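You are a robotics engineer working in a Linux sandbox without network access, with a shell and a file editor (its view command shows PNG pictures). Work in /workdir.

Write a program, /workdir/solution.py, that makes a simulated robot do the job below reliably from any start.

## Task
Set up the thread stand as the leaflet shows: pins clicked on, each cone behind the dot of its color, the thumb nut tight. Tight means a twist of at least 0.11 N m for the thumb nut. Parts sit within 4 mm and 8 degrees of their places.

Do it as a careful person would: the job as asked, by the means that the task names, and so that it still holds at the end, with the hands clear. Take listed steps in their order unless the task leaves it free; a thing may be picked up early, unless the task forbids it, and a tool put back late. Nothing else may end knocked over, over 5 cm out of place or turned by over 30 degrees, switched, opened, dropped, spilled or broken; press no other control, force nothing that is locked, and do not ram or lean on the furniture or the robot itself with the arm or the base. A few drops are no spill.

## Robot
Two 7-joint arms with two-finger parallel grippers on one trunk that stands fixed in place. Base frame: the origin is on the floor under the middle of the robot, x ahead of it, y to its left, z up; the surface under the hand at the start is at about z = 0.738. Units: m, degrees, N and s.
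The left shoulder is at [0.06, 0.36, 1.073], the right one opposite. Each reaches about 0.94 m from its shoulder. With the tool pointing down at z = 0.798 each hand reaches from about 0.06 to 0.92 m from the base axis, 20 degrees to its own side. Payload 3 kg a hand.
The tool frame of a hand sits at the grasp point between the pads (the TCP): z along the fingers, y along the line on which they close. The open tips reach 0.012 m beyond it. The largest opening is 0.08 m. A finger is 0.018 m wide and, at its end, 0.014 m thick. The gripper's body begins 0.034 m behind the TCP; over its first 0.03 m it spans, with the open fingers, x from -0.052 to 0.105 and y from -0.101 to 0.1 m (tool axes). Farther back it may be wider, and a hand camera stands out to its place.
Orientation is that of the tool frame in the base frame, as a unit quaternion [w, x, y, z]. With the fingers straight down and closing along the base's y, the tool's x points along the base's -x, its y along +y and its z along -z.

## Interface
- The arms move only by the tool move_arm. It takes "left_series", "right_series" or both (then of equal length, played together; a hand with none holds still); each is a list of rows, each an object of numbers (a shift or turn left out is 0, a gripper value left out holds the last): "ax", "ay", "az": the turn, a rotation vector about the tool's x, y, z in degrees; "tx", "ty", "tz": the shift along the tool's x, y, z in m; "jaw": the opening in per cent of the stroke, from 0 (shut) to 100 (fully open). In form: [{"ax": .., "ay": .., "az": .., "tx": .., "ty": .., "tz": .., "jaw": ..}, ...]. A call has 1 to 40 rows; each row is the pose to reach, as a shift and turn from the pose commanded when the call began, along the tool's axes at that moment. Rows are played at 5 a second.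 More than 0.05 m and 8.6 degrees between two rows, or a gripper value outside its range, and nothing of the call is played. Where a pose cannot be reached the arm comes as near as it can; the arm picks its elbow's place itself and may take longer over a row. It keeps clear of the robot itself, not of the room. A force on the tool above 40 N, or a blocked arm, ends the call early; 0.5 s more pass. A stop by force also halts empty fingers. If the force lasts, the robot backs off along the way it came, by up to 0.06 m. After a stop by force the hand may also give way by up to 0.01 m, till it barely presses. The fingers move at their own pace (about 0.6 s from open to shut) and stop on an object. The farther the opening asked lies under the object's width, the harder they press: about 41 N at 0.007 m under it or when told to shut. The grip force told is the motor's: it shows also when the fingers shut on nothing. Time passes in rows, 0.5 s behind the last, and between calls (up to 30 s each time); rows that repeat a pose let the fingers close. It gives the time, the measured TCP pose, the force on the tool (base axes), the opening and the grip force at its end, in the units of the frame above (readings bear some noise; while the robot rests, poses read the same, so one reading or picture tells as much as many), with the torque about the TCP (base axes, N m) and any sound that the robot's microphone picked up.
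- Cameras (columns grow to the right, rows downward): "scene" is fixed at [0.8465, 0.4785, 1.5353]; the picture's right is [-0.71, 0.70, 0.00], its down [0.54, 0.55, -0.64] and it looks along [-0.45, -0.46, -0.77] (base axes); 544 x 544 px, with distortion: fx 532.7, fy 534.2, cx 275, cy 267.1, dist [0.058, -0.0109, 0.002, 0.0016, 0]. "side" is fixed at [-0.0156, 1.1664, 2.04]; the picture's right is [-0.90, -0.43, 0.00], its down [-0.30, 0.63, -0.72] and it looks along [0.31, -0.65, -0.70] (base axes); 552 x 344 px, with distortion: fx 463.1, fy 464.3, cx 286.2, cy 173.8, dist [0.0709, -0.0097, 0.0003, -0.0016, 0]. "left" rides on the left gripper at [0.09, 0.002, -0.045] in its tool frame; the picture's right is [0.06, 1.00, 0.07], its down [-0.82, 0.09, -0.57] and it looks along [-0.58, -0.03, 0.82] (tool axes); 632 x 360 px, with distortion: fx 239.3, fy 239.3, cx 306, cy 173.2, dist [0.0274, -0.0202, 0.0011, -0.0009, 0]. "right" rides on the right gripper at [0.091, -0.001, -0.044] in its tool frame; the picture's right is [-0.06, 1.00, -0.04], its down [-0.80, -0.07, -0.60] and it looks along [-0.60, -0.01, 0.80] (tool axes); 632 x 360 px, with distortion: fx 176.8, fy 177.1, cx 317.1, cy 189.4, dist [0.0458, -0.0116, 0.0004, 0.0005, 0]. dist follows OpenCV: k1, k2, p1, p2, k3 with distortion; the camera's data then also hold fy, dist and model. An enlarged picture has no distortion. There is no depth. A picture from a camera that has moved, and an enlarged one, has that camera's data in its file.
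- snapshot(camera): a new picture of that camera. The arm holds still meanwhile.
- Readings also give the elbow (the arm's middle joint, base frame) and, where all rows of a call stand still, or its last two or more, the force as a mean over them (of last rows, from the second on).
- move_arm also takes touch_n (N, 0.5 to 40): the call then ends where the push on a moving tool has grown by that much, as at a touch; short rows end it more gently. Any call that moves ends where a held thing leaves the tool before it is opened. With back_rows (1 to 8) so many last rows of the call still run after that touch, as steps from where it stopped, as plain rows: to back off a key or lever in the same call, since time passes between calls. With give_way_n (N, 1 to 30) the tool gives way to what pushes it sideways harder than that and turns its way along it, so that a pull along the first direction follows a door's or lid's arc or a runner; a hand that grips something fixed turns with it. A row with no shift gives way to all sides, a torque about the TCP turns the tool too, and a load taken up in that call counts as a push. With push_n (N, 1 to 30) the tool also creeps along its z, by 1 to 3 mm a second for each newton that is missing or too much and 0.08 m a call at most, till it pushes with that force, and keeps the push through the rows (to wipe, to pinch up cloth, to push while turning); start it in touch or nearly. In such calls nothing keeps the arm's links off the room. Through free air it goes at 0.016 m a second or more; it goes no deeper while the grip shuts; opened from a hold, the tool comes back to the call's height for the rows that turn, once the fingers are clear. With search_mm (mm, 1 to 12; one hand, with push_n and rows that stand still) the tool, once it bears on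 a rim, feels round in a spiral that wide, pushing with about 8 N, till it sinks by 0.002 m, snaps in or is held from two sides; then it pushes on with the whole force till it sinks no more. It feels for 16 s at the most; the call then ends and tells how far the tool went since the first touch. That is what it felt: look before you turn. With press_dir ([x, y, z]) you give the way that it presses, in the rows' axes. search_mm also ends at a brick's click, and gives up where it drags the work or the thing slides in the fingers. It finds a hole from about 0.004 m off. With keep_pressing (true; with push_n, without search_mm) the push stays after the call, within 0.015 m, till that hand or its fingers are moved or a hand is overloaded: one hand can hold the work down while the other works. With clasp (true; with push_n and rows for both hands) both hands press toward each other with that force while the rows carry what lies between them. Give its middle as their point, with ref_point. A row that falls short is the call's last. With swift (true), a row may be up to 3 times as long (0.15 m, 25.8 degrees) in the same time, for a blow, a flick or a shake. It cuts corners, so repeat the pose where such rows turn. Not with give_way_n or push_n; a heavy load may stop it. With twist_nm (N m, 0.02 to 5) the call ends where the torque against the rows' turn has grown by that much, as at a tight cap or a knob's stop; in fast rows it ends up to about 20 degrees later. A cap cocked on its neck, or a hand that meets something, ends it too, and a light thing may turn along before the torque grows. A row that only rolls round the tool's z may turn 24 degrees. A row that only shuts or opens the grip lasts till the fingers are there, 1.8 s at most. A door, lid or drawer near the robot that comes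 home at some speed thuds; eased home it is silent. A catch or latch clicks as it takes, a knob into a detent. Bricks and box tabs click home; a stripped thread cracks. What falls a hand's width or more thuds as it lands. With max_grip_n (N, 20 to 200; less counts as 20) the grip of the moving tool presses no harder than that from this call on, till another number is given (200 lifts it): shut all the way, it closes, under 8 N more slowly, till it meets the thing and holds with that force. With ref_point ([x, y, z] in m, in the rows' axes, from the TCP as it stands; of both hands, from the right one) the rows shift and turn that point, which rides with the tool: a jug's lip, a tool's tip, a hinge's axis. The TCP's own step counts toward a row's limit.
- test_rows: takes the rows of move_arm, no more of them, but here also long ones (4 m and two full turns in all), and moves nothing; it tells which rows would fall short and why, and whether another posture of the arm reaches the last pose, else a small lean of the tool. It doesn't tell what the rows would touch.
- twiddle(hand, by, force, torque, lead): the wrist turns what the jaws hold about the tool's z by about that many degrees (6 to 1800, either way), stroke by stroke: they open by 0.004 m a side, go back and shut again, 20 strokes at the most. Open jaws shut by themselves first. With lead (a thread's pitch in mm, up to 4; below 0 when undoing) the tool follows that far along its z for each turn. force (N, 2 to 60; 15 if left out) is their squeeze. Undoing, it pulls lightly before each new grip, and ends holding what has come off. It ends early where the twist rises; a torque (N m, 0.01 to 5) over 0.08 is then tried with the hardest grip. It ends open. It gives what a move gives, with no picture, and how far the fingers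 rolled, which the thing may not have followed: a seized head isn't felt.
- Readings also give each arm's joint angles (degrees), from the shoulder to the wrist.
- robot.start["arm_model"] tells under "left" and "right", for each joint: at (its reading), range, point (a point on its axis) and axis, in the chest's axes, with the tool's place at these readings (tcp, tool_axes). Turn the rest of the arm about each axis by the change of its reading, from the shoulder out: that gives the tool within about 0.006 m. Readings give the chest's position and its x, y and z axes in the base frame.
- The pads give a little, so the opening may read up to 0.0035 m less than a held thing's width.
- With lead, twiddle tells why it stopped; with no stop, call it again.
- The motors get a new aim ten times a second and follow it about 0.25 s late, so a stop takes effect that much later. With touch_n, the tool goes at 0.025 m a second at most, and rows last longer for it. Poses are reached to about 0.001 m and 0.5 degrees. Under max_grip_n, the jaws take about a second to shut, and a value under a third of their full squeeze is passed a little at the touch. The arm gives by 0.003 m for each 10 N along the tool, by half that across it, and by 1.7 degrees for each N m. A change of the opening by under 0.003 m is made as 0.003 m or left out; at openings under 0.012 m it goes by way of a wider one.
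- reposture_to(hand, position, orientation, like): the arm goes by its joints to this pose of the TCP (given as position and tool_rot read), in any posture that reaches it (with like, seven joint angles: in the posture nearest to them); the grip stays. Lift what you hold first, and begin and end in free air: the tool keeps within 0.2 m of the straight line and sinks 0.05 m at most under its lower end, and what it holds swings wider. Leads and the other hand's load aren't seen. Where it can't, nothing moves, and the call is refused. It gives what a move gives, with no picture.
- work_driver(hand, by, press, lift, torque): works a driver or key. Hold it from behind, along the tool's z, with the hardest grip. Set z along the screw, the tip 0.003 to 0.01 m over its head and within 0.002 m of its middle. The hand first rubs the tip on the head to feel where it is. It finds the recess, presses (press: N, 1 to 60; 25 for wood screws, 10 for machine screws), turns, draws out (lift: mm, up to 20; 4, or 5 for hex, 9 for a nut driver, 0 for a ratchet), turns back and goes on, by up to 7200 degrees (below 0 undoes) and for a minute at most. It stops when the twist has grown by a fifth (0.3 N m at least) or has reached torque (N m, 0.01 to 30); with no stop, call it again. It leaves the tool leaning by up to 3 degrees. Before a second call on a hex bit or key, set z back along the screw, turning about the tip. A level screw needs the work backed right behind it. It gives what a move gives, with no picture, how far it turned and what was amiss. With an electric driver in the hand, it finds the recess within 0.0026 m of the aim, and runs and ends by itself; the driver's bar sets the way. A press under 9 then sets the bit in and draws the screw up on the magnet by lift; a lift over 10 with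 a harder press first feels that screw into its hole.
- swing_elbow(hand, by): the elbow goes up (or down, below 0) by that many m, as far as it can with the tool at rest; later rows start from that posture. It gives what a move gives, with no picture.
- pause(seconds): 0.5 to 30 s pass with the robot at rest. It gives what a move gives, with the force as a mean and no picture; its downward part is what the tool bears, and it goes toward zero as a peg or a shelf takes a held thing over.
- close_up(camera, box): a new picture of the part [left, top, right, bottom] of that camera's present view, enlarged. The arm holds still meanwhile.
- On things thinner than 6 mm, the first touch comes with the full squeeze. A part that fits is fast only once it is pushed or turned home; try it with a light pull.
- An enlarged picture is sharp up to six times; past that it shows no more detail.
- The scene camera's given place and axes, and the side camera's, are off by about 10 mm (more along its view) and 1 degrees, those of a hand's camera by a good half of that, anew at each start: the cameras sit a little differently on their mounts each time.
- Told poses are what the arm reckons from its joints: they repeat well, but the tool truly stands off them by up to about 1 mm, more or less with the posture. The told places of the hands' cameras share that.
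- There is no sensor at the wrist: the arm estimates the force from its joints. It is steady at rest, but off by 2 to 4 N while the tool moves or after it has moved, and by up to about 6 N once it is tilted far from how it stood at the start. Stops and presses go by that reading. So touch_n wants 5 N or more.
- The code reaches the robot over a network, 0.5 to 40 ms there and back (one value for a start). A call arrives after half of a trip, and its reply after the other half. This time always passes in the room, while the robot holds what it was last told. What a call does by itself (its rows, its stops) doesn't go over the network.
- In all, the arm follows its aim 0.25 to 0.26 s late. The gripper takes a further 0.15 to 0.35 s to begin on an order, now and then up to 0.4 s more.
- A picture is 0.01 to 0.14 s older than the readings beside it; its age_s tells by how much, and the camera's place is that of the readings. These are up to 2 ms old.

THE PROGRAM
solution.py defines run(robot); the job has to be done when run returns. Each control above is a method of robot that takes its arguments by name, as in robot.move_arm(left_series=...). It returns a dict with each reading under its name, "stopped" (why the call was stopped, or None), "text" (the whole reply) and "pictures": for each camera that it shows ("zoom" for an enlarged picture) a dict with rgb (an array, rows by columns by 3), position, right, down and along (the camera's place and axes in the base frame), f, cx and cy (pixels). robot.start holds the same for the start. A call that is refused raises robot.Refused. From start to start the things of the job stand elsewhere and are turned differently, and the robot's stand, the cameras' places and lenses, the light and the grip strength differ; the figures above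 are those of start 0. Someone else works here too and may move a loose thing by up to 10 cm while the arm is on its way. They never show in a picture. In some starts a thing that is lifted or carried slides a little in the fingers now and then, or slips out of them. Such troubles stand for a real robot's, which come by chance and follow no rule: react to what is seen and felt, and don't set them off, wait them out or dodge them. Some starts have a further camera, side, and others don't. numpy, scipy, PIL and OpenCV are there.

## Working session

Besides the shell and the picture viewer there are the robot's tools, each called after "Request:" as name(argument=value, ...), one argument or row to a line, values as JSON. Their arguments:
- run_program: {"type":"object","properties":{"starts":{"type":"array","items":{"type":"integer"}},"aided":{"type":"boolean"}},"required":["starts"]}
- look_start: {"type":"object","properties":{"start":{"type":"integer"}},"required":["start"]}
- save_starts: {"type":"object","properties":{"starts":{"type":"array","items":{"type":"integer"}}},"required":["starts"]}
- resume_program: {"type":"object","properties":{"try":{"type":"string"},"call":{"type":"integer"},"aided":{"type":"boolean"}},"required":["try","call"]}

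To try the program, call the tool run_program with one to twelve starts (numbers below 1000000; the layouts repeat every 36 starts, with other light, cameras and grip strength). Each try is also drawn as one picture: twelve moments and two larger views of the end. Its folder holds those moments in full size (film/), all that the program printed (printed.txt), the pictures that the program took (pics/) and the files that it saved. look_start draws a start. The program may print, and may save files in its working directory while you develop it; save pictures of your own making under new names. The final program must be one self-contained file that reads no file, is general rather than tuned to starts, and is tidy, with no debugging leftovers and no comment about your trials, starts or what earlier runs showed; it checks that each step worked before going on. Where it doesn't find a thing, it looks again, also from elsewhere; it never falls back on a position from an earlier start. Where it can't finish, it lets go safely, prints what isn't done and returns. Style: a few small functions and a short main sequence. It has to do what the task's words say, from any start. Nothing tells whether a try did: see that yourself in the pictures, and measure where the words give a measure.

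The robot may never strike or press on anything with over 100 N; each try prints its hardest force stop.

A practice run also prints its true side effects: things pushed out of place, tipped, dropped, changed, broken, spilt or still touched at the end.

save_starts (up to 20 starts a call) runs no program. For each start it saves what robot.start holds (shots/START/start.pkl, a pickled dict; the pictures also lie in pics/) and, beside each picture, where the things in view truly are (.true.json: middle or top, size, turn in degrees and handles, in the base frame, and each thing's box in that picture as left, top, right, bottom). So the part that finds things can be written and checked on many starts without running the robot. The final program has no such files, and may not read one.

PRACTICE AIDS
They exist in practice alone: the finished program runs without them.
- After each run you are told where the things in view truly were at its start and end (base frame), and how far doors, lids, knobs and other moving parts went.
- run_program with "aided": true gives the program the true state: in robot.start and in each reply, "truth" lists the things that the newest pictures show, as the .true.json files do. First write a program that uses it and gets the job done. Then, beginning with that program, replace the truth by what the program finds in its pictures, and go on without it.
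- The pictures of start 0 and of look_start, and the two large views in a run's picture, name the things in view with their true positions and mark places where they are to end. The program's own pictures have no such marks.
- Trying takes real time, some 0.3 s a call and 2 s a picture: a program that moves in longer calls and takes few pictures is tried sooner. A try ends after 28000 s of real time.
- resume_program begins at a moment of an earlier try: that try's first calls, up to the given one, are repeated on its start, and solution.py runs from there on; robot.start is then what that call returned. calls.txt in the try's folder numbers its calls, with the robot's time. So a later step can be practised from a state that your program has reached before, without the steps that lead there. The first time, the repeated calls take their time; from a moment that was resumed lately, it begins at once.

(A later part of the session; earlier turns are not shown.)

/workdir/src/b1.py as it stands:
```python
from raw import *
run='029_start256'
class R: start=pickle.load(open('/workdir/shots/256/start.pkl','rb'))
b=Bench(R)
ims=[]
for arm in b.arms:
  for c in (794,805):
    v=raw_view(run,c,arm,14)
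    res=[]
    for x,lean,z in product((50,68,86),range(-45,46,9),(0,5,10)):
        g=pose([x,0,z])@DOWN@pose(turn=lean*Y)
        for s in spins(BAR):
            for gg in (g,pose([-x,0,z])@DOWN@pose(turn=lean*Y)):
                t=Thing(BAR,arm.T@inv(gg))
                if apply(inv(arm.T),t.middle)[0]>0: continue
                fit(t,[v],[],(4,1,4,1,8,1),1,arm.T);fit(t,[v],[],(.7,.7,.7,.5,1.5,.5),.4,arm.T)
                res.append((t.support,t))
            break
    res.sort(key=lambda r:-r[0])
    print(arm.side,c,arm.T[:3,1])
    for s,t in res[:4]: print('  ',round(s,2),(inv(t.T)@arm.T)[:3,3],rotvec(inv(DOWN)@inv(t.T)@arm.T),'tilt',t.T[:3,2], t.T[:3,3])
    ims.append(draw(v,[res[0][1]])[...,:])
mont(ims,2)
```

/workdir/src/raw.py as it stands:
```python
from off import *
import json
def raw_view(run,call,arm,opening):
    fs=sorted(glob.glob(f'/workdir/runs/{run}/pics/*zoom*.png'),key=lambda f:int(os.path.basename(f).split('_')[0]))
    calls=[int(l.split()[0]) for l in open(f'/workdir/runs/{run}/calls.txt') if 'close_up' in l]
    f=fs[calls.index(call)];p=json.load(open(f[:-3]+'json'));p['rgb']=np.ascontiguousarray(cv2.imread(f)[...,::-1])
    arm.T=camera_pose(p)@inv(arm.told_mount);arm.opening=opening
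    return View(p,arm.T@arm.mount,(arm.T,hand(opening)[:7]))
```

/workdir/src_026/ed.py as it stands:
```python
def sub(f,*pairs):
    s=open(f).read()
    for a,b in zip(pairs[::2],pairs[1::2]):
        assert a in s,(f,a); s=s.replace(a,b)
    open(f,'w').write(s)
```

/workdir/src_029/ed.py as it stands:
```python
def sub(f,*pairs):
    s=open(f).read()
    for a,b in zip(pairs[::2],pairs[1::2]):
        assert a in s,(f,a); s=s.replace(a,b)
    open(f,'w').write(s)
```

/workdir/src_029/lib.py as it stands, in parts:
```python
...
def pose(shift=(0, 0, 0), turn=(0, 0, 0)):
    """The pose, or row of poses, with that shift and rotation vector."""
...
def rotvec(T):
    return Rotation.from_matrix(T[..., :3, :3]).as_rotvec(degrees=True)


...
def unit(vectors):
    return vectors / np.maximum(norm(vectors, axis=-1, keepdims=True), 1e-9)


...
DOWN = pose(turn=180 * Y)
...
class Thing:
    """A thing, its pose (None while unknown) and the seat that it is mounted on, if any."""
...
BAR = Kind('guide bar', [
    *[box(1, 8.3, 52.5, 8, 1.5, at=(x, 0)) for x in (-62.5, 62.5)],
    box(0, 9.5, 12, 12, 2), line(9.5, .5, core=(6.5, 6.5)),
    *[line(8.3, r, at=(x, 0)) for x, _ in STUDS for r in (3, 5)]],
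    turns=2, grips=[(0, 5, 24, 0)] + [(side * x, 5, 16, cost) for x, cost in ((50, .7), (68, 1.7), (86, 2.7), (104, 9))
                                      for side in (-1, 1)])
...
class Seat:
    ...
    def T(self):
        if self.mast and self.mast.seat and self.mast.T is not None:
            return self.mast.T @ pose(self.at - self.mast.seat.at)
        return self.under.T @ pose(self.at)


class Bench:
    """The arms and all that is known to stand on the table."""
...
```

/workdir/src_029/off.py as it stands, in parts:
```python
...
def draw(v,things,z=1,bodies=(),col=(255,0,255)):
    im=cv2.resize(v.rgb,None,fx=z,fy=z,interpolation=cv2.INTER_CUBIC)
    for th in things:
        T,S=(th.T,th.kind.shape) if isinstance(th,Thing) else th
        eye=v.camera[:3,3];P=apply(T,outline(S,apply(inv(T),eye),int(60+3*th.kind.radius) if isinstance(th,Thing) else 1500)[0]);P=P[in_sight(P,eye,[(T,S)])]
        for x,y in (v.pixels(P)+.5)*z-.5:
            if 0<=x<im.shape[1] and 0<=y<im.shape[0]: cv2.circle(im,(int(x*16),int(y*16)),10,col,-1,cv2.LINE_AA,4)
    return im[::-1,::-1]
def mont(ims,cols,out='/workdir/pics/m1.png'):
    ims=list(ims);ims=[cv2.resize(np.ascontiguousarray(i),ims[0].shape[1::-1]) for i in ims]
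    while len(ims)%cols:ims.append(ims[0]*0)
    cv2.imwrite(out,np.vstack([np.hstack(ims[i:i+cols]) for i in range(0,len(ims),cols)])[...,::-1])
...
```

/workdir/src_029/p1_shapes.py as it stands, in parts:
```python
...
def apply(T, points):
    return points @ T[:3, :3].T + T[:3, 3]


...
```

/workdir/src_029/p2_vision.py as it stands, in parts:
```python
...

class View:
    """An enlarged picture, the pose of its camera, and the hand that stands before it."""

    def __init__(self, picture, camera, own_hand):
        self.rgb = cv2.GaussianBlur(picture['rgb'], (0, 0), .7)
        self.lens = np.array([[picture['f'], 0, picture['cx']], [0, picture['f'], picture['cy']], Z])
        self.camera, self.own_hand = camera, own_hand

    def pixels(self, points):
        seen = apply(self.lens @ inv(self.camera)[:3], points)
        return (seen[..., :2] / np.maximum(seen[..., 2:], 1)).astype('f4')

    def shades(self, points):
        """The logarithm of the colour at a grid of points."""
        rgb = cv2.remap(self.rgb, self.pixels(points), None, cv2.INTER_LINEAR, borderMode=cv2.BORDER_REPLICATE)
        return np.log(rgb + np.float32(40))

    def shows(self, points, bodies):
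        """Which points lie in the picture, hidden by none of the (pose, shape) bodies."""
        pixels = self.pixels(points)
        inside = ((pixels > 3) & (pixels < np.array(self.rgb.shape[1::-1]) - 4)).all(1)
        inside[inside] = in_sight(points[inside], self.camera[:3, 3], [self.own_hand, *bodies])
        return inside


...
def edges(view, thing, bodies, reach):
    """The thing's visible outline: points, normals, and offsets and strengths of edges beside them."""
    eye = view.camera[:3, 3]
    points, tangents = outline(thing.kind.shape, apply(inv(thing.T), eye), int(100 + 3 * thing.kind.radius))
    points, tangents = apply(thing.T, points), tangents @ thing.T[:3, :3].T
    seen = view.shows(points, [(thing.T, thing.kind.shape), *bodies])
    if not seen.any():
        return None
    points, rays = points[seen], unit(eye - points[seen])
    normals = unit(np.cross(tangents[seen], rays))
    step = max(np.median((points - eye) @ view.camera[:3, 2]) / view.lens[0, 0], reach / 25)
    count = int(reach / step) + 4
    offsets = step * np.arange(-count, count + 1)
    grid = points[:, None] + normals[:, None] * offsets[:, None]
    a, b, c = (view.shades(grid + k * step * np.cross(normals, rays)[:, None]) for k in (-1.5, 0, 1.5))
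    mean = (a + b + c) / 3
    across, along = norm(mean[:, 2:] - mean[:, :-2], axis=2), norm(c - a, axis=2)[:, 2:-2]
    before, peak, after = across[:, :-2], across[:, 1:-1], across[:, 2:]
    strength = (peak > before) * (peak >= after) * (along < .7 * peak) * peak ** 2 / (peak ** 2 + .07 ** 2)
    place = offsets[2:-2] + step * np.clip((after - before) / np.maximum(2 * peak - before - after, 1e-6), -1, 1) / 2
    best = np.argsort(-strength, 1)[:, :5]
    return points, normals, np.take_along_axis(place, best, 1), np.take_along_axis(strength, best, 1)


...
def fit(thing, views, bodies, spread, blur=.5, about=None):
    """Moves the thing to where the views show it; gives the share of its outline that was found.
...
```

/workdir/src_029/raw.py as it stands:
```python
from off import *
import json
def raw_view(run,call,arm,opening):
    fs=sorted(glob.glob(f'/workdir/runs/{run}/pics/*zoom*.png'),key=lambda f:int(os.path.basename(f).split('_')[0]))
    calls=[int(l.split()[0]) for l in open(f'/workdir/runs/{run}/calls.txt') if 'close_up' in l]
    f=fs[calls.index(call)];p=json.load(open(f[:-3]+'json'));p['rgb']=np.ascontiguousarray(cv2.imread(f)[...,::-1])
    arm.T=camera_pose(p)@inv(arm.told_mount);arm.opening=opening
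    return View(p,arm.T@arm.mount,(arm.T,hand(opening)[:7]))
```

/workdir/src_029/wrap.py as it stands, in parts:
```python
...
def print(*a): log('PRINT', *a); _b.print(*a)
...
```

View /workdir/pics/m1.png

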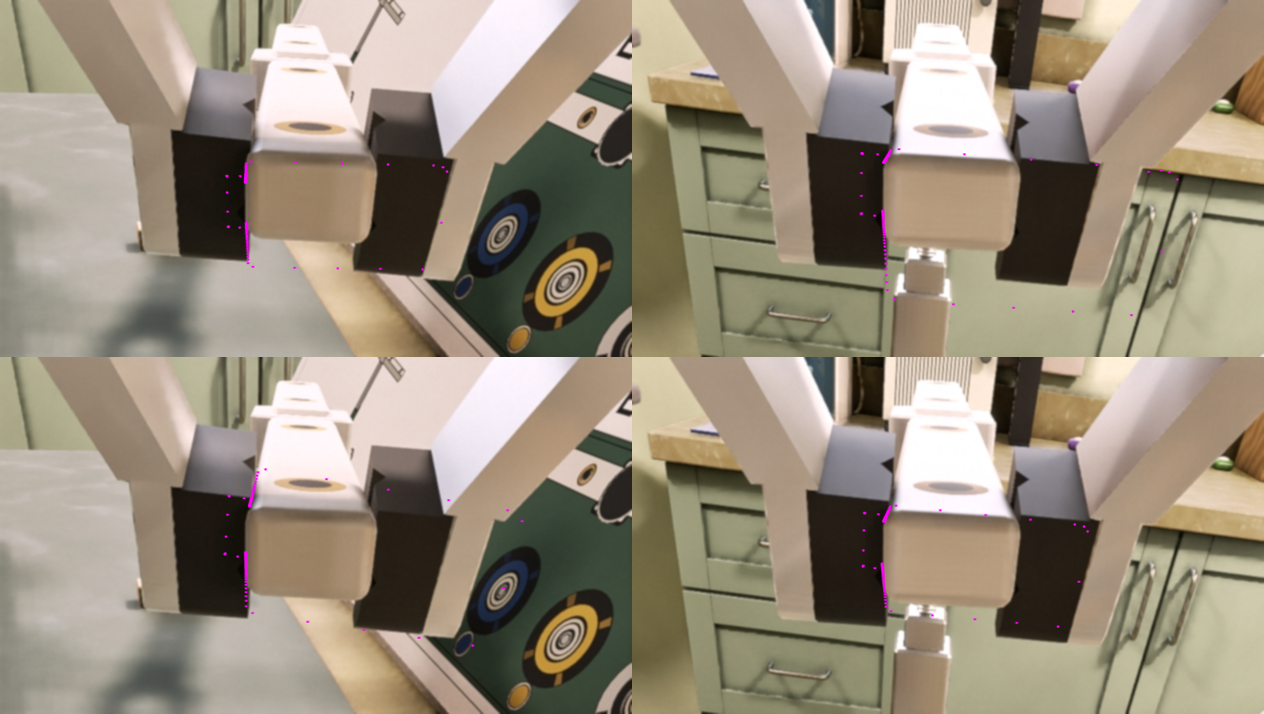

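```bash
cd /workdir/src && cp lib.py /tmp/lib_old.py && python - <<'E'
from ed import sub
sub('p2_vision.py',"""    seen = view.shows(points, [(thing.T, thing.kind.shape), *bodies])
    if not seen.any():
        return None
    points, rays = points[seen], unit(eye - points[seen])
    normals = unit(np.cross(tangents[seen], rays))
""","""    rays = unit(eye - points)
    normals = np.cross(tangents, rays)
    end_on = norm(normals, axis=1) < .2
    seen = view.shows(points, [(thing.T, thing.kind.shape), *bodies]) & ~end_on
    if not seen.any():
        return None
    points, rays, normals = points[seen], rays[seen], unit(normals[seen])
""")
E
cat p[0-9]*.py > /dev/null; export LC_ALL=C; cat p[0-9]*.py > lib.py; python b1.py
```

```text
left 794 [-0.58  0.82 -0.03]
   0.53 [-57.4   -0.51   1.78] [  0.58 -24.14  -0.74] tilt [0.16 0.13 0.98] [ 752.12 -120.97  806.  ]
   0.52 [-60.35   0.01   1.66] [ -1.46 -23.83   0.39] tilt [0.13 0.16 0.98] [ 754.5  -119.18  805.83]
   0.51 [-80.1   -1.21   1.75] [ -0.23 -23.81  -0.75] tilt [0.14 0.14 0.98] [ 770.34 -108.05  801.84]
   0.51 [-81.12   0.51  -3.35] [ -0.79 -16.76  -3.95] tilt [0.04 0.07 1.  ] [ 775.94 -111.25  816.78]
left 805 [-0.8   0.6  -0.08]
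   0.49 [-63.38   4.11  10.18] [ 0.45 16.05 -1.1 ] tilt [-0.36 -0.37  0.86] [ 701.45  -39.67 1037.89]
   0.46 [-48.74   4.34  17.72] [  0.15 124.21  -1.86] tilt [-0.36 -0.55 -0.75] [ 649.54 -106.73 1059.25]
   0.45 [-66.15   2.31  -5.59] [  1.19 -19.13   1.93] tilt [-0.01  0.1   1.  ] [ 702.78  -32.08 1014.4 ]
   0.44 [-46.25   4.22   7.29] [ 0.3   3.52 -0.07] tilt [-0.25 -0.21  0.95] [ 693.65  -50.51 1021.74]
right 794 [-0.52  0.85  0.03]
   0.75 [-87.58   3.02   4.98] [ -0.97 -21.6   -0.67] tilt [0.15 0.07 0.99] [ 787.81 -109.65  802.74]
   0.72 [-87.9    0.61   5.03] [ -0.74 -21.56  -1.69] tilt [0.15 0.06 0.99] [ 787.56 -108.65  802.7 ]
   0.66 [-70.66   2.19   4.42] [ -0.63 -21.82   1.6 ] tilt [0.15 0.07 0.99] [ 771.7  -115.12  805.88]
   0.64 [-71.8    2.37   4.36] [  0.72 -21.79   1.37] tilt [0.16 0.05 0.99] [ 772.67 -114.52  805.76]
right 805 [-0.77  0.64 -0.01]
   0.72 [-90.51   2.47   5.06] [ -0.88 -21.59  -0.41] tilt [0.06 0.11 0.99] [ 729.23  -15.94 1001.26]
   0.71 [-89.63   1.35   5.07] [ -1.12 -21.55  -1.25] tilt [0.05 0.11 0.99] [ 728.82  -16.77 1001.4 ]
   0.71 [-70.87   3.54   4.42] [ -0.71 -21.75  -0.16] tilt [0.06 0.11 0.99] [ 717.08  -31.14 1003.99]
   0.66 [-71.03   2.27   4.39] [  0.03 -21.79   1.53] tilt [0.06 0.1  0.99] [ 714.52  -28.73 1003.87]
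```

View /workdir/pics/m1.png

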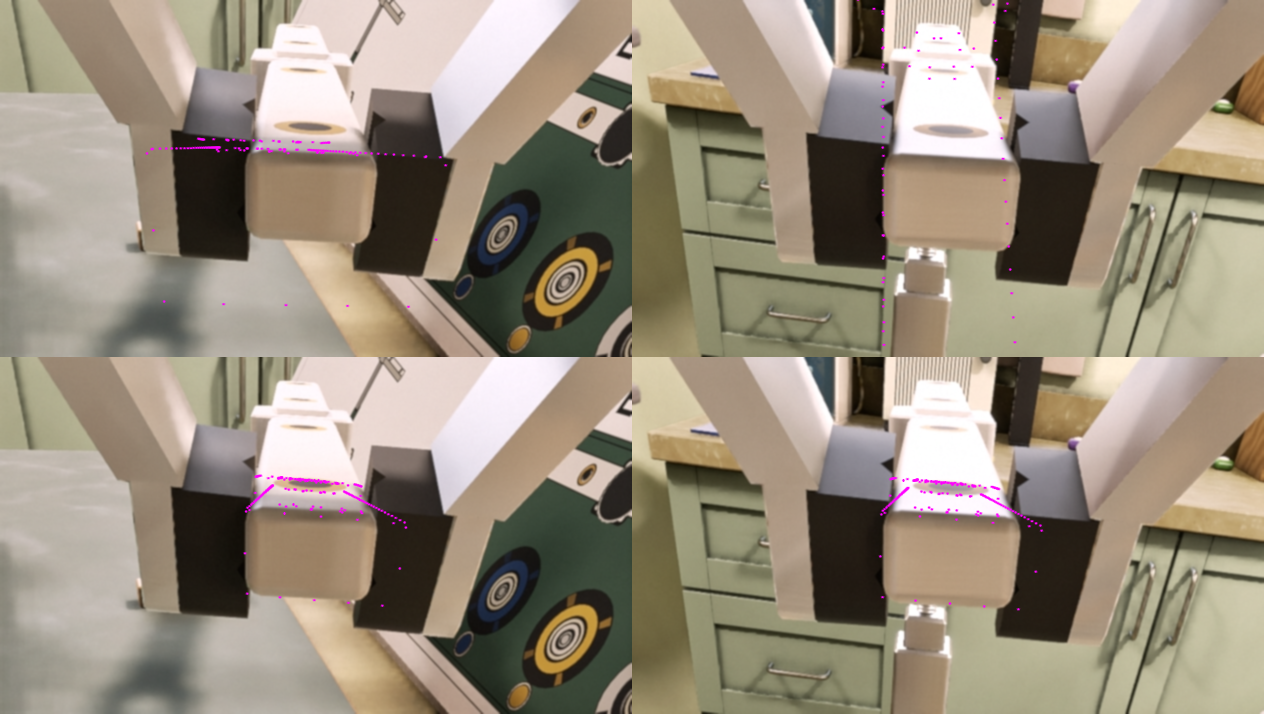

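```bash
cd /workdir/src && cp ../src_029/p2_vision.py . && python - <<'E'
from ed import sub
sub('p2_vision.py',"""    best = np.argsort(-strength, 1)[:, :5]
""","""    crowd = (cdist(rays, rays) * norm(eye - points, axis=1) < np.median(norm(np.diff(points, axis=0), axis=1)) / 2).sum(0) if len(points) > 1 else np.ones(1)
    strength *= np.minimum(CROWD / crowd, 1)[:, None]
    best = np.argsort(-strength, 1)[:, :5]
""", "class View:", "CROWD = 3\nclass View:")
E
export LC_ALL=C; cat p[0-9]*.py > lib.py
cat > b1.py <<'E'
from raw import *
run='029_start256'
class R: start=pickle.load(open('/workdir/shots/256/start.pkl','rb'))
b=Bench(R)
ims=[]
arm=b.arms[1]
for lib.CROWD in (1000,3,2):
  for c in (794,805):
    v=raw_view(run,c,arm,14)
    res=[]
    for x,lean,z in product((68,86,104),range(-27,10,6),(0,5,10)):
        t=Thing(BAR,arm.T@inv(pose([-x,0,z])@DOWN@pose(turn=lean*Y)))
        fit(t,[v],[],(4,1,4,1,8,1),1,arm.T);fit(t,[v],[],(.7,.7,.7,.5,1.5,.5),.4,arm.T)
        res.append((t.support,t))
    res.sort(key=lambda r:-r[0])
    print(lib.CROWD,c)
    for s,t in res[:3]+[r for r in res if rotvec(inv(DOWN)@inv(r[1].T)@arm.T)[1]<-19][:1]: print('  ',round(s,2),(inv(t.T)@arm.T)[:3,3],rotvec(inv(DOWN)@inv(t.T)@arm.T),'tilt',t.T[:3,2], t.T[:3,3])
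    ims.append(cv2.resize(draw(v,[res[0][1]]),(474,270)))
mont(ims[::2]+ims[1::2],3)
E
python b1.py
```

```text
1000 794
   0.67 [-103.78    1.56    7.12] [ -0.21 -24.04   2.26] tilt [0.19 0.09 0.98] [796.57 -96.12 793.87]
   0.65 [-84.42   2.6    4.98] [ -0.59 -22.5    2.03] tilt [0.16 0.08 0.98] [ 782.63 -107.6   802.06]
   0.62 [-71.59   2.09   4.37] [  0.41 -21.83   2.  ] tilt [0.16 0.06 0.99] [ 771.99 -113.84  805.78]
   0.67 [-103.78    1.56    7.12] [ -0.21 -24.04   2.26] tilt [0.19 0.09 0.98] [796.57 -96.12 793.87]
1000 805
   0.89 [-74.65   1.79   6.57] [  0.52 -25.56   2.7 ] tilt [0.11 0.15 0.98] [714.28 -25.76 996.45]
   0.68 [-74.64   1.21  -2.23] [ -0.47 -23.72   1.01] tilt [0.08 0.13 0.99] [ 716.8   -25.31 1007.5 ]
   0.68 [-68.3    2.21   4.36] [ -0.48 -21.85   1.98] tilt [0.06 0.11 0.99] [ 712.49  -30.57 1004.16]
   0.89 [-74.65   1.79   6.57] [  0.52 -25.56   2.7 ] tilt [0.11 0.15 0.98] [714.28 -25.76 996.45]
3 794
   0.35 [-96.24   1.44   2.8 ] [-0.16  9.55  3.29] tilt [-0.3  -0.22  0.93] [ 788.41 -101.49  855.2 ]
   0.33 [-98.16   2.14   3.67] [ 0.13 11.72 -0.36] tilt [-0.33 -0.24  0.91] [ 792.79 -106.97  858.37]
   0.33 [-96.89   2.21   2.73] [-0.25 11.54  0.1 ] tilt [-0.33 -0.23  0.91] [ 791.19 -107.07  858.47]
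   0.29 [-81.39   2.08  -2.07] [ -0.68 -23.57   1.27] tilt [0.18 0.09 0.98] [ 781.35 -109.29  808.04]
3 805
   0.48 [-103.93    1.49    8.42] [-0.72 13.37  3.37] tilt [-0.32 -0.35  0.88] [ 726.46   -5.55 1058.43]
   0.46 [-105.41    1.85   10.92] [-0.48  3.14  0.74] tilt [-0.21 -0.22  0.95] [ 735.89   -2.79 1039.02]
   0.41 [-76.83   2.01   7.22] [-0.35  0.41  1.36] tilt [-0.18 -0.19  0.96] [ 717.99  -23.78 1030.07]
   0.39 [-71.03   1.98   5.97] [ -0.41 -24.96   2.06] tilt [0.09 0.15 0.98] [713.3  -29.15 998.45]
2 794
   0.33 [-97.14   2.17   2.93] [ 0.01 11.54  0.01] tilt [-0.33 -0.24  0.91] [ 791.53 -107.02  858.36]
   0.31 [-97.51   2.18   3.28] [-0.07 11.33  0.16] tilt [-0.32 -0.24  0.92] [ 791.91 -106.48  857.89]
   0.27 [-74.1    1.55  12.78] [0.06 3.7  0.87] tilt [-0.22 -0.17  0.96] [ 777.06 -112.73  830.04]
   0.27 [-74.45  -2.01   5.75] [  0.43 -24.96  -1.23] tilt [0.21 0.08 0.97] [ 773.06 -112.72  800.02]
2 805
   0.43 [-105.17    1.44    9.45] [-0.77 13.99  3.21] tilt [-0.32 -0.36  0.88] [ 727.3    -4.78 1059.17]
   0.36 [-97.84   2.17   3.54] [-0.25 10.83  0.31] tilt [-0.29 -0.32  0.9 ] [ 727.59  -14.02 1056.05]
   0.35 [-97.49   2.22   3.3 ] [-0.04 10.42  0.27] tilt [-0.28 -0.32  0.9 ] [ 727.62  -14.23 1055.47]
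   0.24 [-92.83  -0.63  -1.89] [ -0.2  -23.56  -0.11] tilt [0.09 0.13 0.99] [ 728.05  -11.32 1004.61]
```

View /workdir/pics/m1.png

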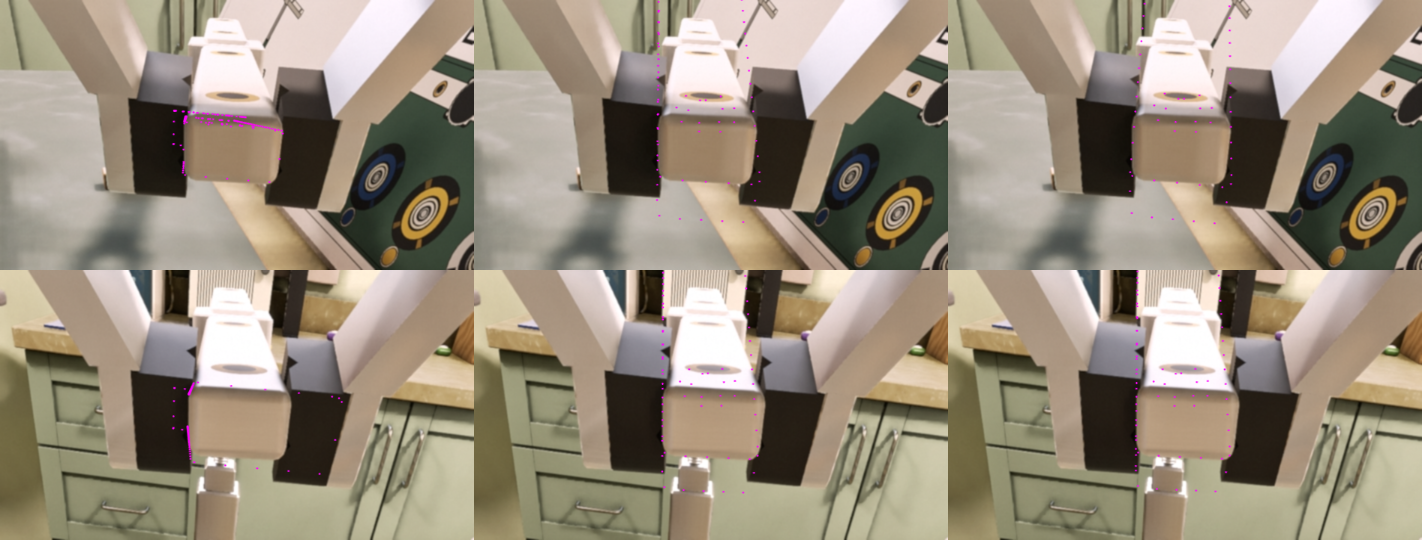

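```bash
cd /workdir/src && cat > b1.py <<'E'
from raw import *
run='029_start256'
class R: start=pickle.load(open('/workdir/shots/256/start.pkl','rb'))
b=Bench(R)
ims=[]
arm=b.arms[1]
v=raw_view(run,805,arm,14)
P=np.array([(-99,0,8.3),(-33,0,8.3),(115,0,8.3),(-115,8,1),(-115,-8,1),(-12,12,9.5),(-12,-12,9.5)])
px=np.array([631,359])-np.array([(314,130),(296,68),(287,24),(255,246),(386,252),(261,58),(331,60)])
T0=arm.T@inv(pose([-86,0,5])@DOWN@pose(turn=-15*Y))
r=least_squares(lambda x:np.r_[(v.pixels(apply(T0@pose(x[:3],x[3:]),P))-px).ravel(),x*.05],np.ones(6)*.1,diff_step=1e-2)
T=T0@pose(r.x[:3],r.x[3:]);print(r.x,r.fun.std())
G=inv(T)@arm.T
for c in (794,805):
  v=raw_view(run,c,arm,14)
  for lib.CROWD in (1000,3,2):
    t=Thing(BAR,arm.T@inv(G))
    fit(t,[v],[],(1,1,1,1,1,1),.6,arm.T);fit(t,[v],[],(.7,.7,.7,.5,1.5,.5),.4,arm.T)
    print(c,lib.CROWD,round(t.support,2),(inv(t.T)@arm.T)[:3,3],rotvec(inv(DOWN)@inv(t.T)@arm.T),'tilt',t.T[:3,2], t.T[:3,3])
  ims.append(draw(v,[t]))
for c in (788,790,797,799,801,803,805,810):
    raw_view(run,c,arm,14);print(c,arm.T[:3,3],arm.T[:3,2],arm.T[:3,1])
mont(ims,2)
E
python b1.py
```

```text
[16.53  1.29  2.47 -3.49 -1.13  1.87] 7.504473542928191
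794 1000 0.44 [-102.34    2.68    4.31] [ -3.32 -13.86   2.3 ] tilt [0.01 0.04 1.  ] [799.71 -97.19 814.85]
794 3 0.24 [-102.5     1.91    4.44] [ -3.23 -13.83   0.98] tilt [0.01 0.03 1.  ] [800.64 -98.43 814.74]
794 2 0.17 [-102.48    1.89    4.5 ] [ -3.28 -13.82   0.97] tilt [0.01 0.03 1.  ] [800.62 -98.46 814.69]
805 1000 0.46 [-102.76    2.39    3.72] [ -3.17 -14.21   1.64] tilt [-0.06  0.04  1.  ] [ 735.5    -3.51 1014.32]
805 3 0.23 [-102.7     1.93    3.71] [ -3.15 -14.13   1.32] tilt [-0.06  0.03  1.  ] [ 735.52   -3.62 1014.46]
805 2 0.17 [-102.67    1.87    3.73] [ -3.19 -14.14   1.23] tilt [-0.06  0.03  1.  ] [ 735.59   -3.72 1014.44]
788 [ 712.18 -150.94  891.79] [ 0.17  0.12 -0.98] [-0.53  0.85  0.01]
790 [ 712.77 -151.52  820.29] [ 0.17  0.12 -0.98] [-0.53  0.85  0.01]
797 [ 668.97  -82.34 1086.73] [ 0.17  0.19 -0.97] [-0.77  0.64 -0.01]
799 [ 669.38  -82.36 1016.69] [ 0.17  0.19 -0.97] [-0.77  0.64 -0.01]
801 [ 699.87 -107.89 1016.85] [ 0.18  0.19 -0.97] [-0.76  0.65 -0.02]
803 [ 638.3   -57.26 1016.5 ] [ 0.17  0.19 -0.97] [-0.77  0.64 -0.01]
805 [ 669.    -81.94 1016.75] [ 0.17  0.19 -0.97] [-0.77  0.64 -0.01]
810 [ 669.11  -81.78 1046.44] [ 0.17  0.19 -0.97] [-0.76  0.65 -0.01]
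```

View /workdir/pics/m1.png

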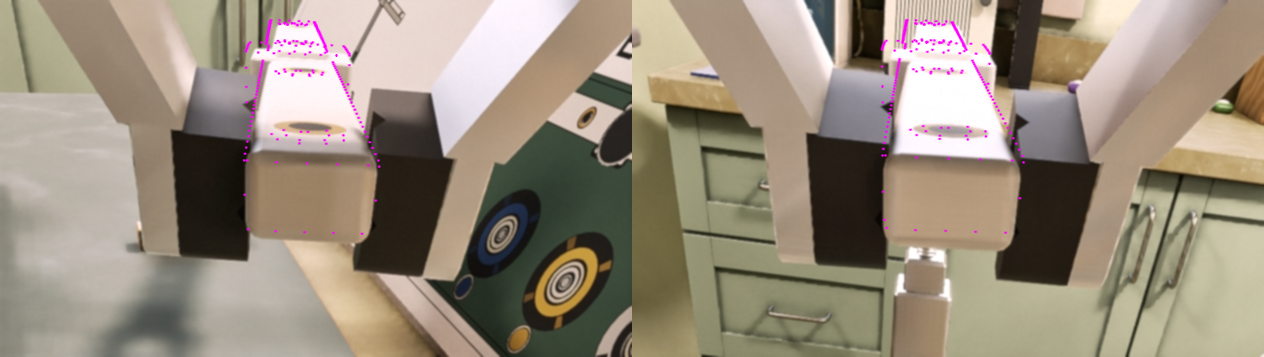

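```bash
cd /workdir/src && cp ../src_029/p2_vision.py . && grep -n "log(" p6_plan.py p7_job.py | cut -c1-220; grep -h -A14 -E "plan.* guide bar|take guide bar|move guide bar" ../runs/028_start135/log.txt | cut -c1-160 | head -30; cat simall.sh; head -50 sim.py
```

```text
p7_job.py:21:    log('joints', arm.joints.round(), (arm.joints - arm.solve([arm.T])[0][0]).round(), 'drift', round(norm(arm.drift(WRIST))))
p7_job.py:32:    log('lower', (arm.T - poses[-1])[:3, 3], arm.force)
p7_job.py:49:    log('grip', [round(best.support, 2)], (inv(arm.T) @ best.T @ arm.grip)[:3, 3], rotvec(inv(arm.T) @ best.T @ arm.grip), arm.opening)
p7_job.py:67:    log('sight', round(thing.support, 2), apply(thing.T - before, thing.kind.middle), rotvec(thing.T @ inv(before)), 'over floor', round(thing.corners[:, 2].min() - bench.floor, 1))
p7_job.py:105:    log('lean', round(pin.support, 2), apply(pin.T - pin.seat.T, 80 * Z))
p7_job.py:139:        log('nut', round(nut.support, 2), (nut.T - seat.T)[:3, 3], arm.T[:2, 3] - centre, arm.joints[6])
p7_job.py:166:    log('mast', round(mast.support, 2), apply(mast.T - before, 110 * Z), rotvec(inv(bench.base.T) @ mast.T))
p7_job.py:187:    log('sits', round(thing.support, 2), apply(inv(seat.T) @ thing.T, thing.kind.middle) - thing.kind.middle, rotvec(inv(seat.T) @ thing.T))
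p7_job.py:275:        log('PLAN', describe(bench, plan))
p7_job.py:299:            log(halt(mishaps))
p7_job.py:320:        log('straight', round(along.support, 2), rotvec(inv(bench.base.T) @ bar.T))
export OMP_NUM_THREADS=1 OPENBLAS_NUM_THREADS=1; (timeout 560 python sim.py $(seq 0 2 35) > /tmp/a.txt 2>&1 & timeout 560 python sim.py $(seq 1 2 35) > /tmp/b.txt 2>&1; wait); cat /tmp/a.txt /tmp/b.txt | sort -n
from off import *
def bench_of(s):
    rs=[os.path.dirname(f) for f in sorted(glob.glob('../runs/*/scene_*.pkl')) if int(re.search(r'start(\d+)',f)[1])==s and len(glob.glob(os.path.dirname(f)+'/scene_*'))>5]
    if rs: return bench_at(os.path.basename(rs[0]))
    class R: start=pickle.load(open(f'../shots/{s}/start.pkl','rb'))
    b=Bench(R);TR=truth(s);B=[t for t in TR if t.kind is BASE][0];b.floor=B.T[2,3]-PLATE
    for t in TR:
        if t.kind is PIN and t.tilt>50:
            t.T=t.T@pose([0,0,40],(96.7-t.tilt)*Y)@pose([0,0,-40]);t.T=raised(t.T,b.floor-t.corners[:,2].min())
        if t.kind is BAR:t.T=upright(t.T)
        for k in [t.kind]+[BLOCK]*(t.kind in MASTS): m=next(x for x in b.all(k) if x.T is None);m.T=t.T
        if t.kind is CONE: m.colour=[['red','blue','yellow','black'].index(t.name.split()[0])]
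    for i in range(4): b.seats[8+i].colour=[i]
    b.workers=[a for a in b.arms if norm(a.shoulder-B.middle)<930]
    b.mat=ConvexHull(b.cloud()[:,:2]);b.supports=apply(b.all(BAR)[0].T,BAR.skin)
    return b
def area(b): return b.base.T@pose(turn=Z*180*(b.base.T[0,1]<0))
def random_bench(seed):
    r=np.random.default_rng(seed)
    while True:
        a,b=(bench_of(int(k)) for k in r.integers(36,size=2)); L,=b.all(LEAFLET)
        if L.T is None: c=bench_of(int(r.choice([0,1,2,3,4,5,6,7,9,11,12,23]))); L.T=area(b)@inv(area(c))@c.all(LEAFLET)[0].T
        if cdist(apply(L.T,LEAFLET.skin)[:,:2],b.cloud(L)[:,:2]).min()<10: continue
        M=area(a)@pose([*r.normal(size=2)*12,0],r.normal()*4*Z)@inv(area(b)); M[2,3]=0
        for t in b.known(): t.T=M@t.T
        for t in b.all(PIN):
            old=t.T
            for _ in range(30):
                t.T=pose([*apply(old,PIN.middle)[:2],b.floor],r.uniform(0,360)*Z)@resting(PIN,97*(r.random()<.65))
                if cdist(apply(t.T,PIN.skin)[:,:2],b.cloud(t)[:,:2]).min()>12: break
            else: t.T=old
        b.mat=ConvexHull(b.cloud(L)[:,:2]);b.supports=apply(b.all(BAR)[0].T,BAR.skin)
        b.workers=[x for x in b.arms if norm(x.shoulder-b.base.middle)<930]
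        if max(min(norm(x.shoulder-t.middle) for x in b.arms) for t in b.known(L))<950: return b
def desc(p):
    a=np.degrees(np.arccos(np.clip(-p.grip[2,2],-1,1)))*np.sign(p.grip[2,0])
    return f"{p.arm.side[0]}{round(a) or ''}"+(f"x{p.grip[0,3]:.0f}" if p.thing.kind is BAR else '')+f":{p.cost:.0f}"
def play(b,until=None,limit=45):
    o=[];last=None
    for _ in range(limit):
        F=[s for s in b.free_seats() if any(t.T is not None and not t.seat for t in b.all(s.kind))]
        if not F or F[0].kind is until: return o
        kind=F[0].kind
        if kind is not last:o.append('|');last=kind
        p=first(next_moves(b,kind))
        if not p: return o+['FAIL-'+kind.name]
        relay=p.seat.under is not b.base
        if relay or p.cost>6: o.append(p.thing.kind.name[:3]*(p.thing.kind is not kind)+('>' if p.seat.T[2,2]>.5 else '_')*relay+desc(p))
        p.thing.T=p.seat.T;p.thing.seat=None if relay else p.seat
    return o+['FAIL-loop']
```

```bash
cd /workdir/src && sed -n 50,70p sim.py; for f in ../runs/02[0-8]*/log.txt; do awk '/PLAN/{on=($0~/guide/)} on&&/PLAN|grip/{sub(/^[^]]*\] /,""); printf "%s | ", substr($0,1,75)} END{print ""}' $f | tr -s ' ' | grep -v '^$' | cut -c1-230; done | tail -32
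```

```text
    return o+['FAIL-loop']
if __name__=='__main__':
  for s in map(int,sys.argv[1:]):
    t0=time.time();b=bench_of(s) if s<1000 else random_bench(s)
    print(s,*play(b),f'{time.time()-t0:.0f}s',flush=True)
PLAN guide bar [788. 18. 754.] right lean -0 grip [50. -0.1 13.6] open 27 c | grip [((0.54), ([-0.1, 0.5, 0.6]), ([-0. , 0.3, 0. ])), ((0.56), ([-0.6, 0. | grip [((0.56), ([-0.3, 0.1, -0.3]), ([-0. , -0.9, -0.1])), ((0.58), ([-1.6
PLAN guide bar [779. 39. 754.] left lean -0 grip [-49.7 0.1 12.1] open 27 c | grip [((0.68), ([-0.4, 1.5, 0.5]), ([-0.1, -0.5, 0.4])), ((0.71), ([-1.3, 1 | grip [((0.78), ([-0.3, 0.1, 0.2]), ([ 0. , -0.2, -0.1])), ((0.77), ([-0.5,
PLAN guide bar [799. -85. 758.] right lean -0 grip [ 0. -0.1 13.8] open 35 | grip [((0.56), ([-0.3, 0. , 0.6]), ([-0. , -0.6, -0. ])), ((0.63), ([-2.2, | grip [((0.66), ([ 0. , -0.2, -0. ]), ([ 0. , -0.1, 0.1])), ((0.66), ([-0.1, 
PLAN guide bar [777. 11. 770.] right lean -0 grip [-68. 0. 13.5] open 27 co | grip [((0.72), ([-0.5, 0.2, 0.3]), ([-0. , -0.2, 0.2])), ((0.76), ([-1.3, 0 | grip [((0.81), ([-0.2, 0.1, 0.3]), ([ 0. , 0.2, -0.2])), ((0.78), ([ 0.7, 
PLAN guide bar [776. -37. 759.] right lean -15 grip [ 0. -0.1 15.5] open 35 | grip [((0.69), ([0. , 0. , 0.1]), ([ 0. , -0.5, 0.1])), ((0.69), ([-0.8, 0. | grip [((0.71), ([-0.1, -0. , 0.1]), ([-0., -0., 0.])), ((0.7), ([-0.7, 0. 
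PLAN guide bar [625. 528. 751.] left lean 30 grip [-0. 0. 16.4] open 35 cos | grip [((0.62), ([ 0.4, -0.7, 0.8]), ([0. , 0.7, 0.1])), ((0.64), ([-0.6, -0 | grip [((0.61), ([0., 0., 0.]), ([ 0. , 0.2, -0. ])), ((0.61), ([-0.6, 0. ,
PLAN guide bar [ 751. -128. 755.] right lean -0 grip [-68. 0. 13.7] open 27 | grip [((0.63), ([0.1, 0.7, 0.2]), ([-0. , -0.1, 0.1])), ((0.66), ([-1.3, 0. | grip [((0.64), ([-0. , 0. , -0.1]), ([0. , 0.1, 0.1])), ((0.68), ([-1.2, 0
PLAN guide bar [816. 48. 767.] right lean -15 grip [-49.9 0.1 15.8] open 27 | grip [((0.56), ([0.4, 0.8, 0.4]), ([-0.1, -0.2, 0.2])), ((0.6), ([-1.9, 0.9 | grip [((0.58), ([-0. , 0.1, 0.2]), ([-0.1, 0. , 0. ])), ((0.59), ([-0.6, 0
PLAN guide bar [787. 44. 760.] right lean -0 grip [-68. 0.1 13.7] open 27 c | grip [((0.54), ([-0. , 0.5, 0.6]), ([-0. , 0. , 0.3])), ((0.59), ([-3.2, 0. | 
PLAN guide bar [816. -95. 770.] right lean -15 grip [-68. 0.1 15.4] open 27 | grip [((0.56), ([-0.1, 0.6, 0.5]), ([-0. , -0.2, 0.1])), ((0.61), ([-6.3, 0 | grip [((0.51), ([-0.1, 0.1, 0.4]), ([ 0. , -0.2, 0.1])), ((0.57), ([-5.1, 
PLAN guide bar [ 726. -182. 765.] right lean -0 grip [50. 0. 13.7] open 27 | grip [((0.64), ([-0.2, -0.8, 0.1]), ([ 0. , -1.2, 0. ])), ((0.64), ([-0.3, | grip [((0.7), ([ 0.1, 0.3, -0.1]), ([-0. , -0. , -0.1])), ((0.7), ([ 0.2, 0 
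PLAN guide bar [ 739. -141. 752.] right lean -0 grip [50. -0.1 13.6] open 2 | grip [((0.62), ([ 0.1, -0.1, 0.3]), ([ 0. , 0.2, -0.1])), ((0.62), ([ 0. , | grip [((0.63), ([-0.1, 0. , 0.1]), ([ 0., -0., 0.])), ((0.63), ([-0.2, -0. 
PLAN guide bar [781. 9. 757.] right lean -30 grip [86. 0.2 16.8] open 27 co | grip [((0.6), ([ 0.4, -0.1, 0.5]), ([-0.1, -0.1, -0.2])), ((0.57), ([ 1.3, | grip [((0.59), ([ 0.2, -0. , 0.1]), ([-0., -0., 0.])), ((0.58), ([ 1.5, -0.
PLAN guide bar [ 725. -155. 767.] right lean -0 grip [50. -0.2 13.9] open 2 | grip [((0.65), ([-0.3, 0.9, 0.5]), ([-0.1, -0.4, 0.3])), ((0.67), ([-0.9, 0 | grip [((0.69), ([-0.1, 0.1, 0.2]), ([-0. , -0. , -0.1])), ((0.69), ([-0.5,
PLAN guide bar [789. -69. 751.] right lean -0 grip [-86. 0. 13.5] open 27 c | grip [((0.57), ([-0.2, -0.2, -0. ]), ([0. , 0.5, 0. ])), ((0.57), ([-0.8, - | grip [((0.68), ([-0.2, 0. , 0. ]), ([0. , 0.1, 0.1])), ((0.69), ([-1.2, -0
PLAN guide bar [760. -23. 760.] right lean -0 grip [-68. 0.1 13.7] open 27 | grip [((0.58), ([0. , 0.2, 0.2]), ([-0. , 0.6, 0. ])), ((0.58), ([-0.6, 0.2 | grip [((0.58), ([-0.2, 0. , -0.1]), ([-0. , -1.1, 0. ])), ((0.58), ([-0.6, 
PLAN guide bar [761. -65. 752.] right lean -0 grip [86. -0.1 13.4] open 27 | grip [((0.61), ([-0.1, 0.9, 0.2]), ([-0.1, 0.4, -0. ])), ((0.64), ([-1.4, 0 | grip [((0.66), ([-0.5, 0.1, -0.1]), ([ 0. , -0.6, -0.1])), ((0.69), ([-2.5,
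PLAN guide bar [770. -61. 759.] right lean -0 grip [-68. 0. 13.5] open 27 c | grip [((0.71), ([-0.8, 0.7, -0.4]), ([-0.1, -0.2, 0.2])), ((0.71), ([-0.9, | grip [((0.77), ([-0.1, 0.1, 0. ]), ([-0. , -0. , -0.1])), ((0.77), ([ 0.8, 
PLAN guide bar [ 724. -181. 769.] right lean -0 grip [50. 0.1 13.7] open 27 | grip [((0.67), ([-0.1, 0.5, 0.2]), ([ 0. , -0.3, -0.1])), ((0.66), ([-0.1, | 
PLAN guide bar [ 739. -140. 754.] right lean -0 grip [50. -0. 13.6] open 27 | grip [((0.62), ([-0.4, -0.1, 0.5]), ([-0. , 0.4, 0. ])), ((0.63), ([-0.7, - | 
PLAN guide bar [782. 9. 766.] right lean -0 grip [50. -0.1 13.8] open 27 co | grip [((0.63), ([-0.5, -0.2, 0.2]), ([0. , 1.9, 0.1])), ((0.66), ([-0.6, -0 | grip [((0.69), ([ 0.1, -0.1, 0.5]), ([0.1, 1.3, 0.2])), ((0.69), ([-0. , -
PLAN guide bar [ 725. -157. 767.] right lean -0 grip [50. 0. 13.7] open 27 | grip [((0.53), ([-0.4, -0.2, 0.4]), ([-0. , -0.5, -0.1])), ((0.55), ([-1.6, | grip [((0.6), ([-0.1, 0. , 0. ]), ([-0. , -0.1, 0.1])), ((0.58), ([-0.8, -0
PLAN guide bar [760. -23. 753.] right lean -0 grip [-68. 0.1 13.7] open 27 | grip [((0.62), ([-0.1, 0.9, 0.6]), ([-0.1, -0.6, -0. ])), ((0.73), ([-1.3, | PLAN guide bar [759. -22. 753.] right lean -15 grip [-50. 0.1 15.6] open 27 
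PLAN guide bar [762. -65. 753.] right lean -0 grip [86. -0.1 13.4] open 27 | grip [((0.57), ([-0.2, 0.1, 0.1]), ([0. , 0.7, 0.1])), ((0.57), ([-3.1, 0.3 | grip [((0.68), ([-0.1, -0.2, -0.1]), ([ 0. , -0.7, 0. ])), ((0.68), ([-0.5,
PLAN guide bar [770. -61. 767.] right lean -0 grip [-68. 0. 13.5] open 27 c | grip [((0.56), ([0.2, 1. , 0.9]), ([-0.1, -0.3, 0.1])), ((0.58), ([-0.7, 1. | grip [((0.6), ([-0.1, 0.1, 0.3]), ([-0. , -0.1, -0.1])), ((0.64), ([-1.3, 
PLAN guide bar [ 724. -181. 769.] right lean -0 grip [50. 0.1 13.7] open 27 | grip [((0.68), ([ 0.1, -0. , 0.2]), ([ 0. , -0.5, 0.2])), ((0.68), ([ 0.1, | PLAN guide bar [ 598. -224. 779.] right lean -0 grip [-68. 0. 13.6] open 27
PLAN guide bar [773. -36. 754.] right lean -0 grip [-49.7 -0. 12. ] open 27 | grip [((0.59), ([-0. , -0.6, 0. ]), ([ 0. , -0.3, -0.3])), ((0.59), ([-0.8, | grip [((0.62), ([0.2, 0. , 0.1]), ([-0. , 0.8, 0. ])), ((0.6), ([-0.4, 0. 
PLAN guide bar [791. -38. 758.] right lean -0 grip [0.2 0.1 9.4] open 35 co | grip [((0.64), ([ 0.3, -0.1, 0. ]), ([ 0. , -0.5, 0. ])), ((0.65), ([ 0.4, | grip [((0.71), ([ 0.1, -0.1, 0.1]), ([-0., 0., 0.])), ((0.7), ([ 0. , -0.1,
PLAN guide bar [800. -86. 751.] right lean -0 grip [ 0. -0. 13.6] open 35 c | grip [((0.65), ([-0.5, 0.1, -0.3]), ([ 0. , -0.6, -0. ])), ((0.71), ([-2.1, | grip [((0.69), ([ 0.3, -0.1, 0.2]), ([-0. , -0.2, 0.1])), ((0.72), ([-1.1,
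PLAN guide bar [800. -85. 768.] right lean -0 grip [ 0. -0. 13.6] open 35 c | grip [(0.58)] [0.4 0.2 1.1] [-0. -0.6 -0. ] 22.700000000000003 | grip [(0.61)] [ 0.2 -0. 0. ] [ 0. -0.3 -0. ] 22.700000000000003 | PLAN guide bar [ 483.
PLAN guide bar [815. 47. 759.] right lean -0 grip [-68. 0. 13.6] open 27 co | grip [(0.68)] [-3.2 0.3 1.4] [-0.1 -1. -0. ] 15.100000000000001 | grip [(0.67)] [-0.1 0. -0. ] [-0. -0.1 -0.1] 15.100000000000001 | 
PLAN guide bar [ 739. -142. 749.] right lean -0 grip [50.1 -0.2 13.5] open | grip [(0.58)] [-0.1 0.2 0.4] [ 0. -0.1 0.2] 15.100000000000001 | PLAN guide bar [ 450. -361. 1282.] right lean 0 grip [50.2 0.3 14.2] open 2 | grip [(0.6
```

```bash
cd /workdir/src && sed -n 155,194p p7_job.py; grep -n "rise" p6_plan.py
```

```text
def follow_mast(bench, arm, mast, views):
    """Fits the mast, also in views from both sides, as the bar may hide it; tells whether it was seen."""
    over, views = arm.T, list(views)
    for side in pose(np.outer((40, -40), bench.base.T[:3, 1])) @ over:
        if clearance(hand(round(arm.opening)), side, bench.cloud(arm.load)) > 15 and arm.move(side, step=20):
            views.append(arm.look(mast.corners))
    arm.move(over, step=20)
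    before = mast.T  # log
    seen = fit(mast, views, bench.bodies(mast), (1, 1, 1, .3, .3, 1.5), .4) > .75 * SEEN
    log('mast', round(mast.support, 2), apply(mast.T - before, 110 * Z), rotvec(inv(bench.base.T) @ mast.T))
    return seen


def put(bench, plan):
    """Brings the load to its seat, lets go and looks whether it sits there."""
    arm, thing, seat = plan.arm, plan.thing, plan.seat
    goal, target, mounting = seat.T @ plan.spin @ arm.grip, seat.mast or seat.under, seat.under is bench.base
    views = []
    if mounting and thing.kind in MASTS and goal[2, 0] < -.6:       # leaning this far, the camera looks past the seat
        views = [arm.look(target.corners) for _ in tour(bench, arm, viewpoints(bench, arm, target.middle, 3, 30, .6))]
    views += approach(bench, arm, goal, seat.entry + 25, target)
    if mounting and not (follow_mast(bench, arm, seat.mast, views) if seat.mast else follow_base(bench, views)):
        raise Trouble('the stand has been moved')
    if not insert(bench, plan, views):
        raise Trouble(f'the {thing.kind.name} does not go on')
    if thing.kind is NUT and seat.mast:
        tighten(bench, plan)
    let_go(arm, plan.opening)
    thing.T = seat.T
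    seen = refit(bench, thing, [arm.look(thing.corners)], 1 if mounting else 2.5, .5)
    log('sits', round(thing.support, 2), apply(inv(seat.T) @ thing.T, thing.kind.middle) - thing.kind.middle, rotvec(inv(seat.T) @ thing.T))
    if not seen:
        raise Trouble(f'the {thing.kind.name} is not where it was put')
    if mounting and is_seated(thing, seat):
        thing.seat = seat


# ---------------------------------------------------------------- the job
53:        rise = (thing.corners[:, 2].min() + 1.5 - lowest(hand(width + 11)[:6], poses)).clip(0)
54:        poses[:, 2, 3] += rise
55:        poses, cost = poses[rise < 12], cost + rise[rise < 12] / 5
```

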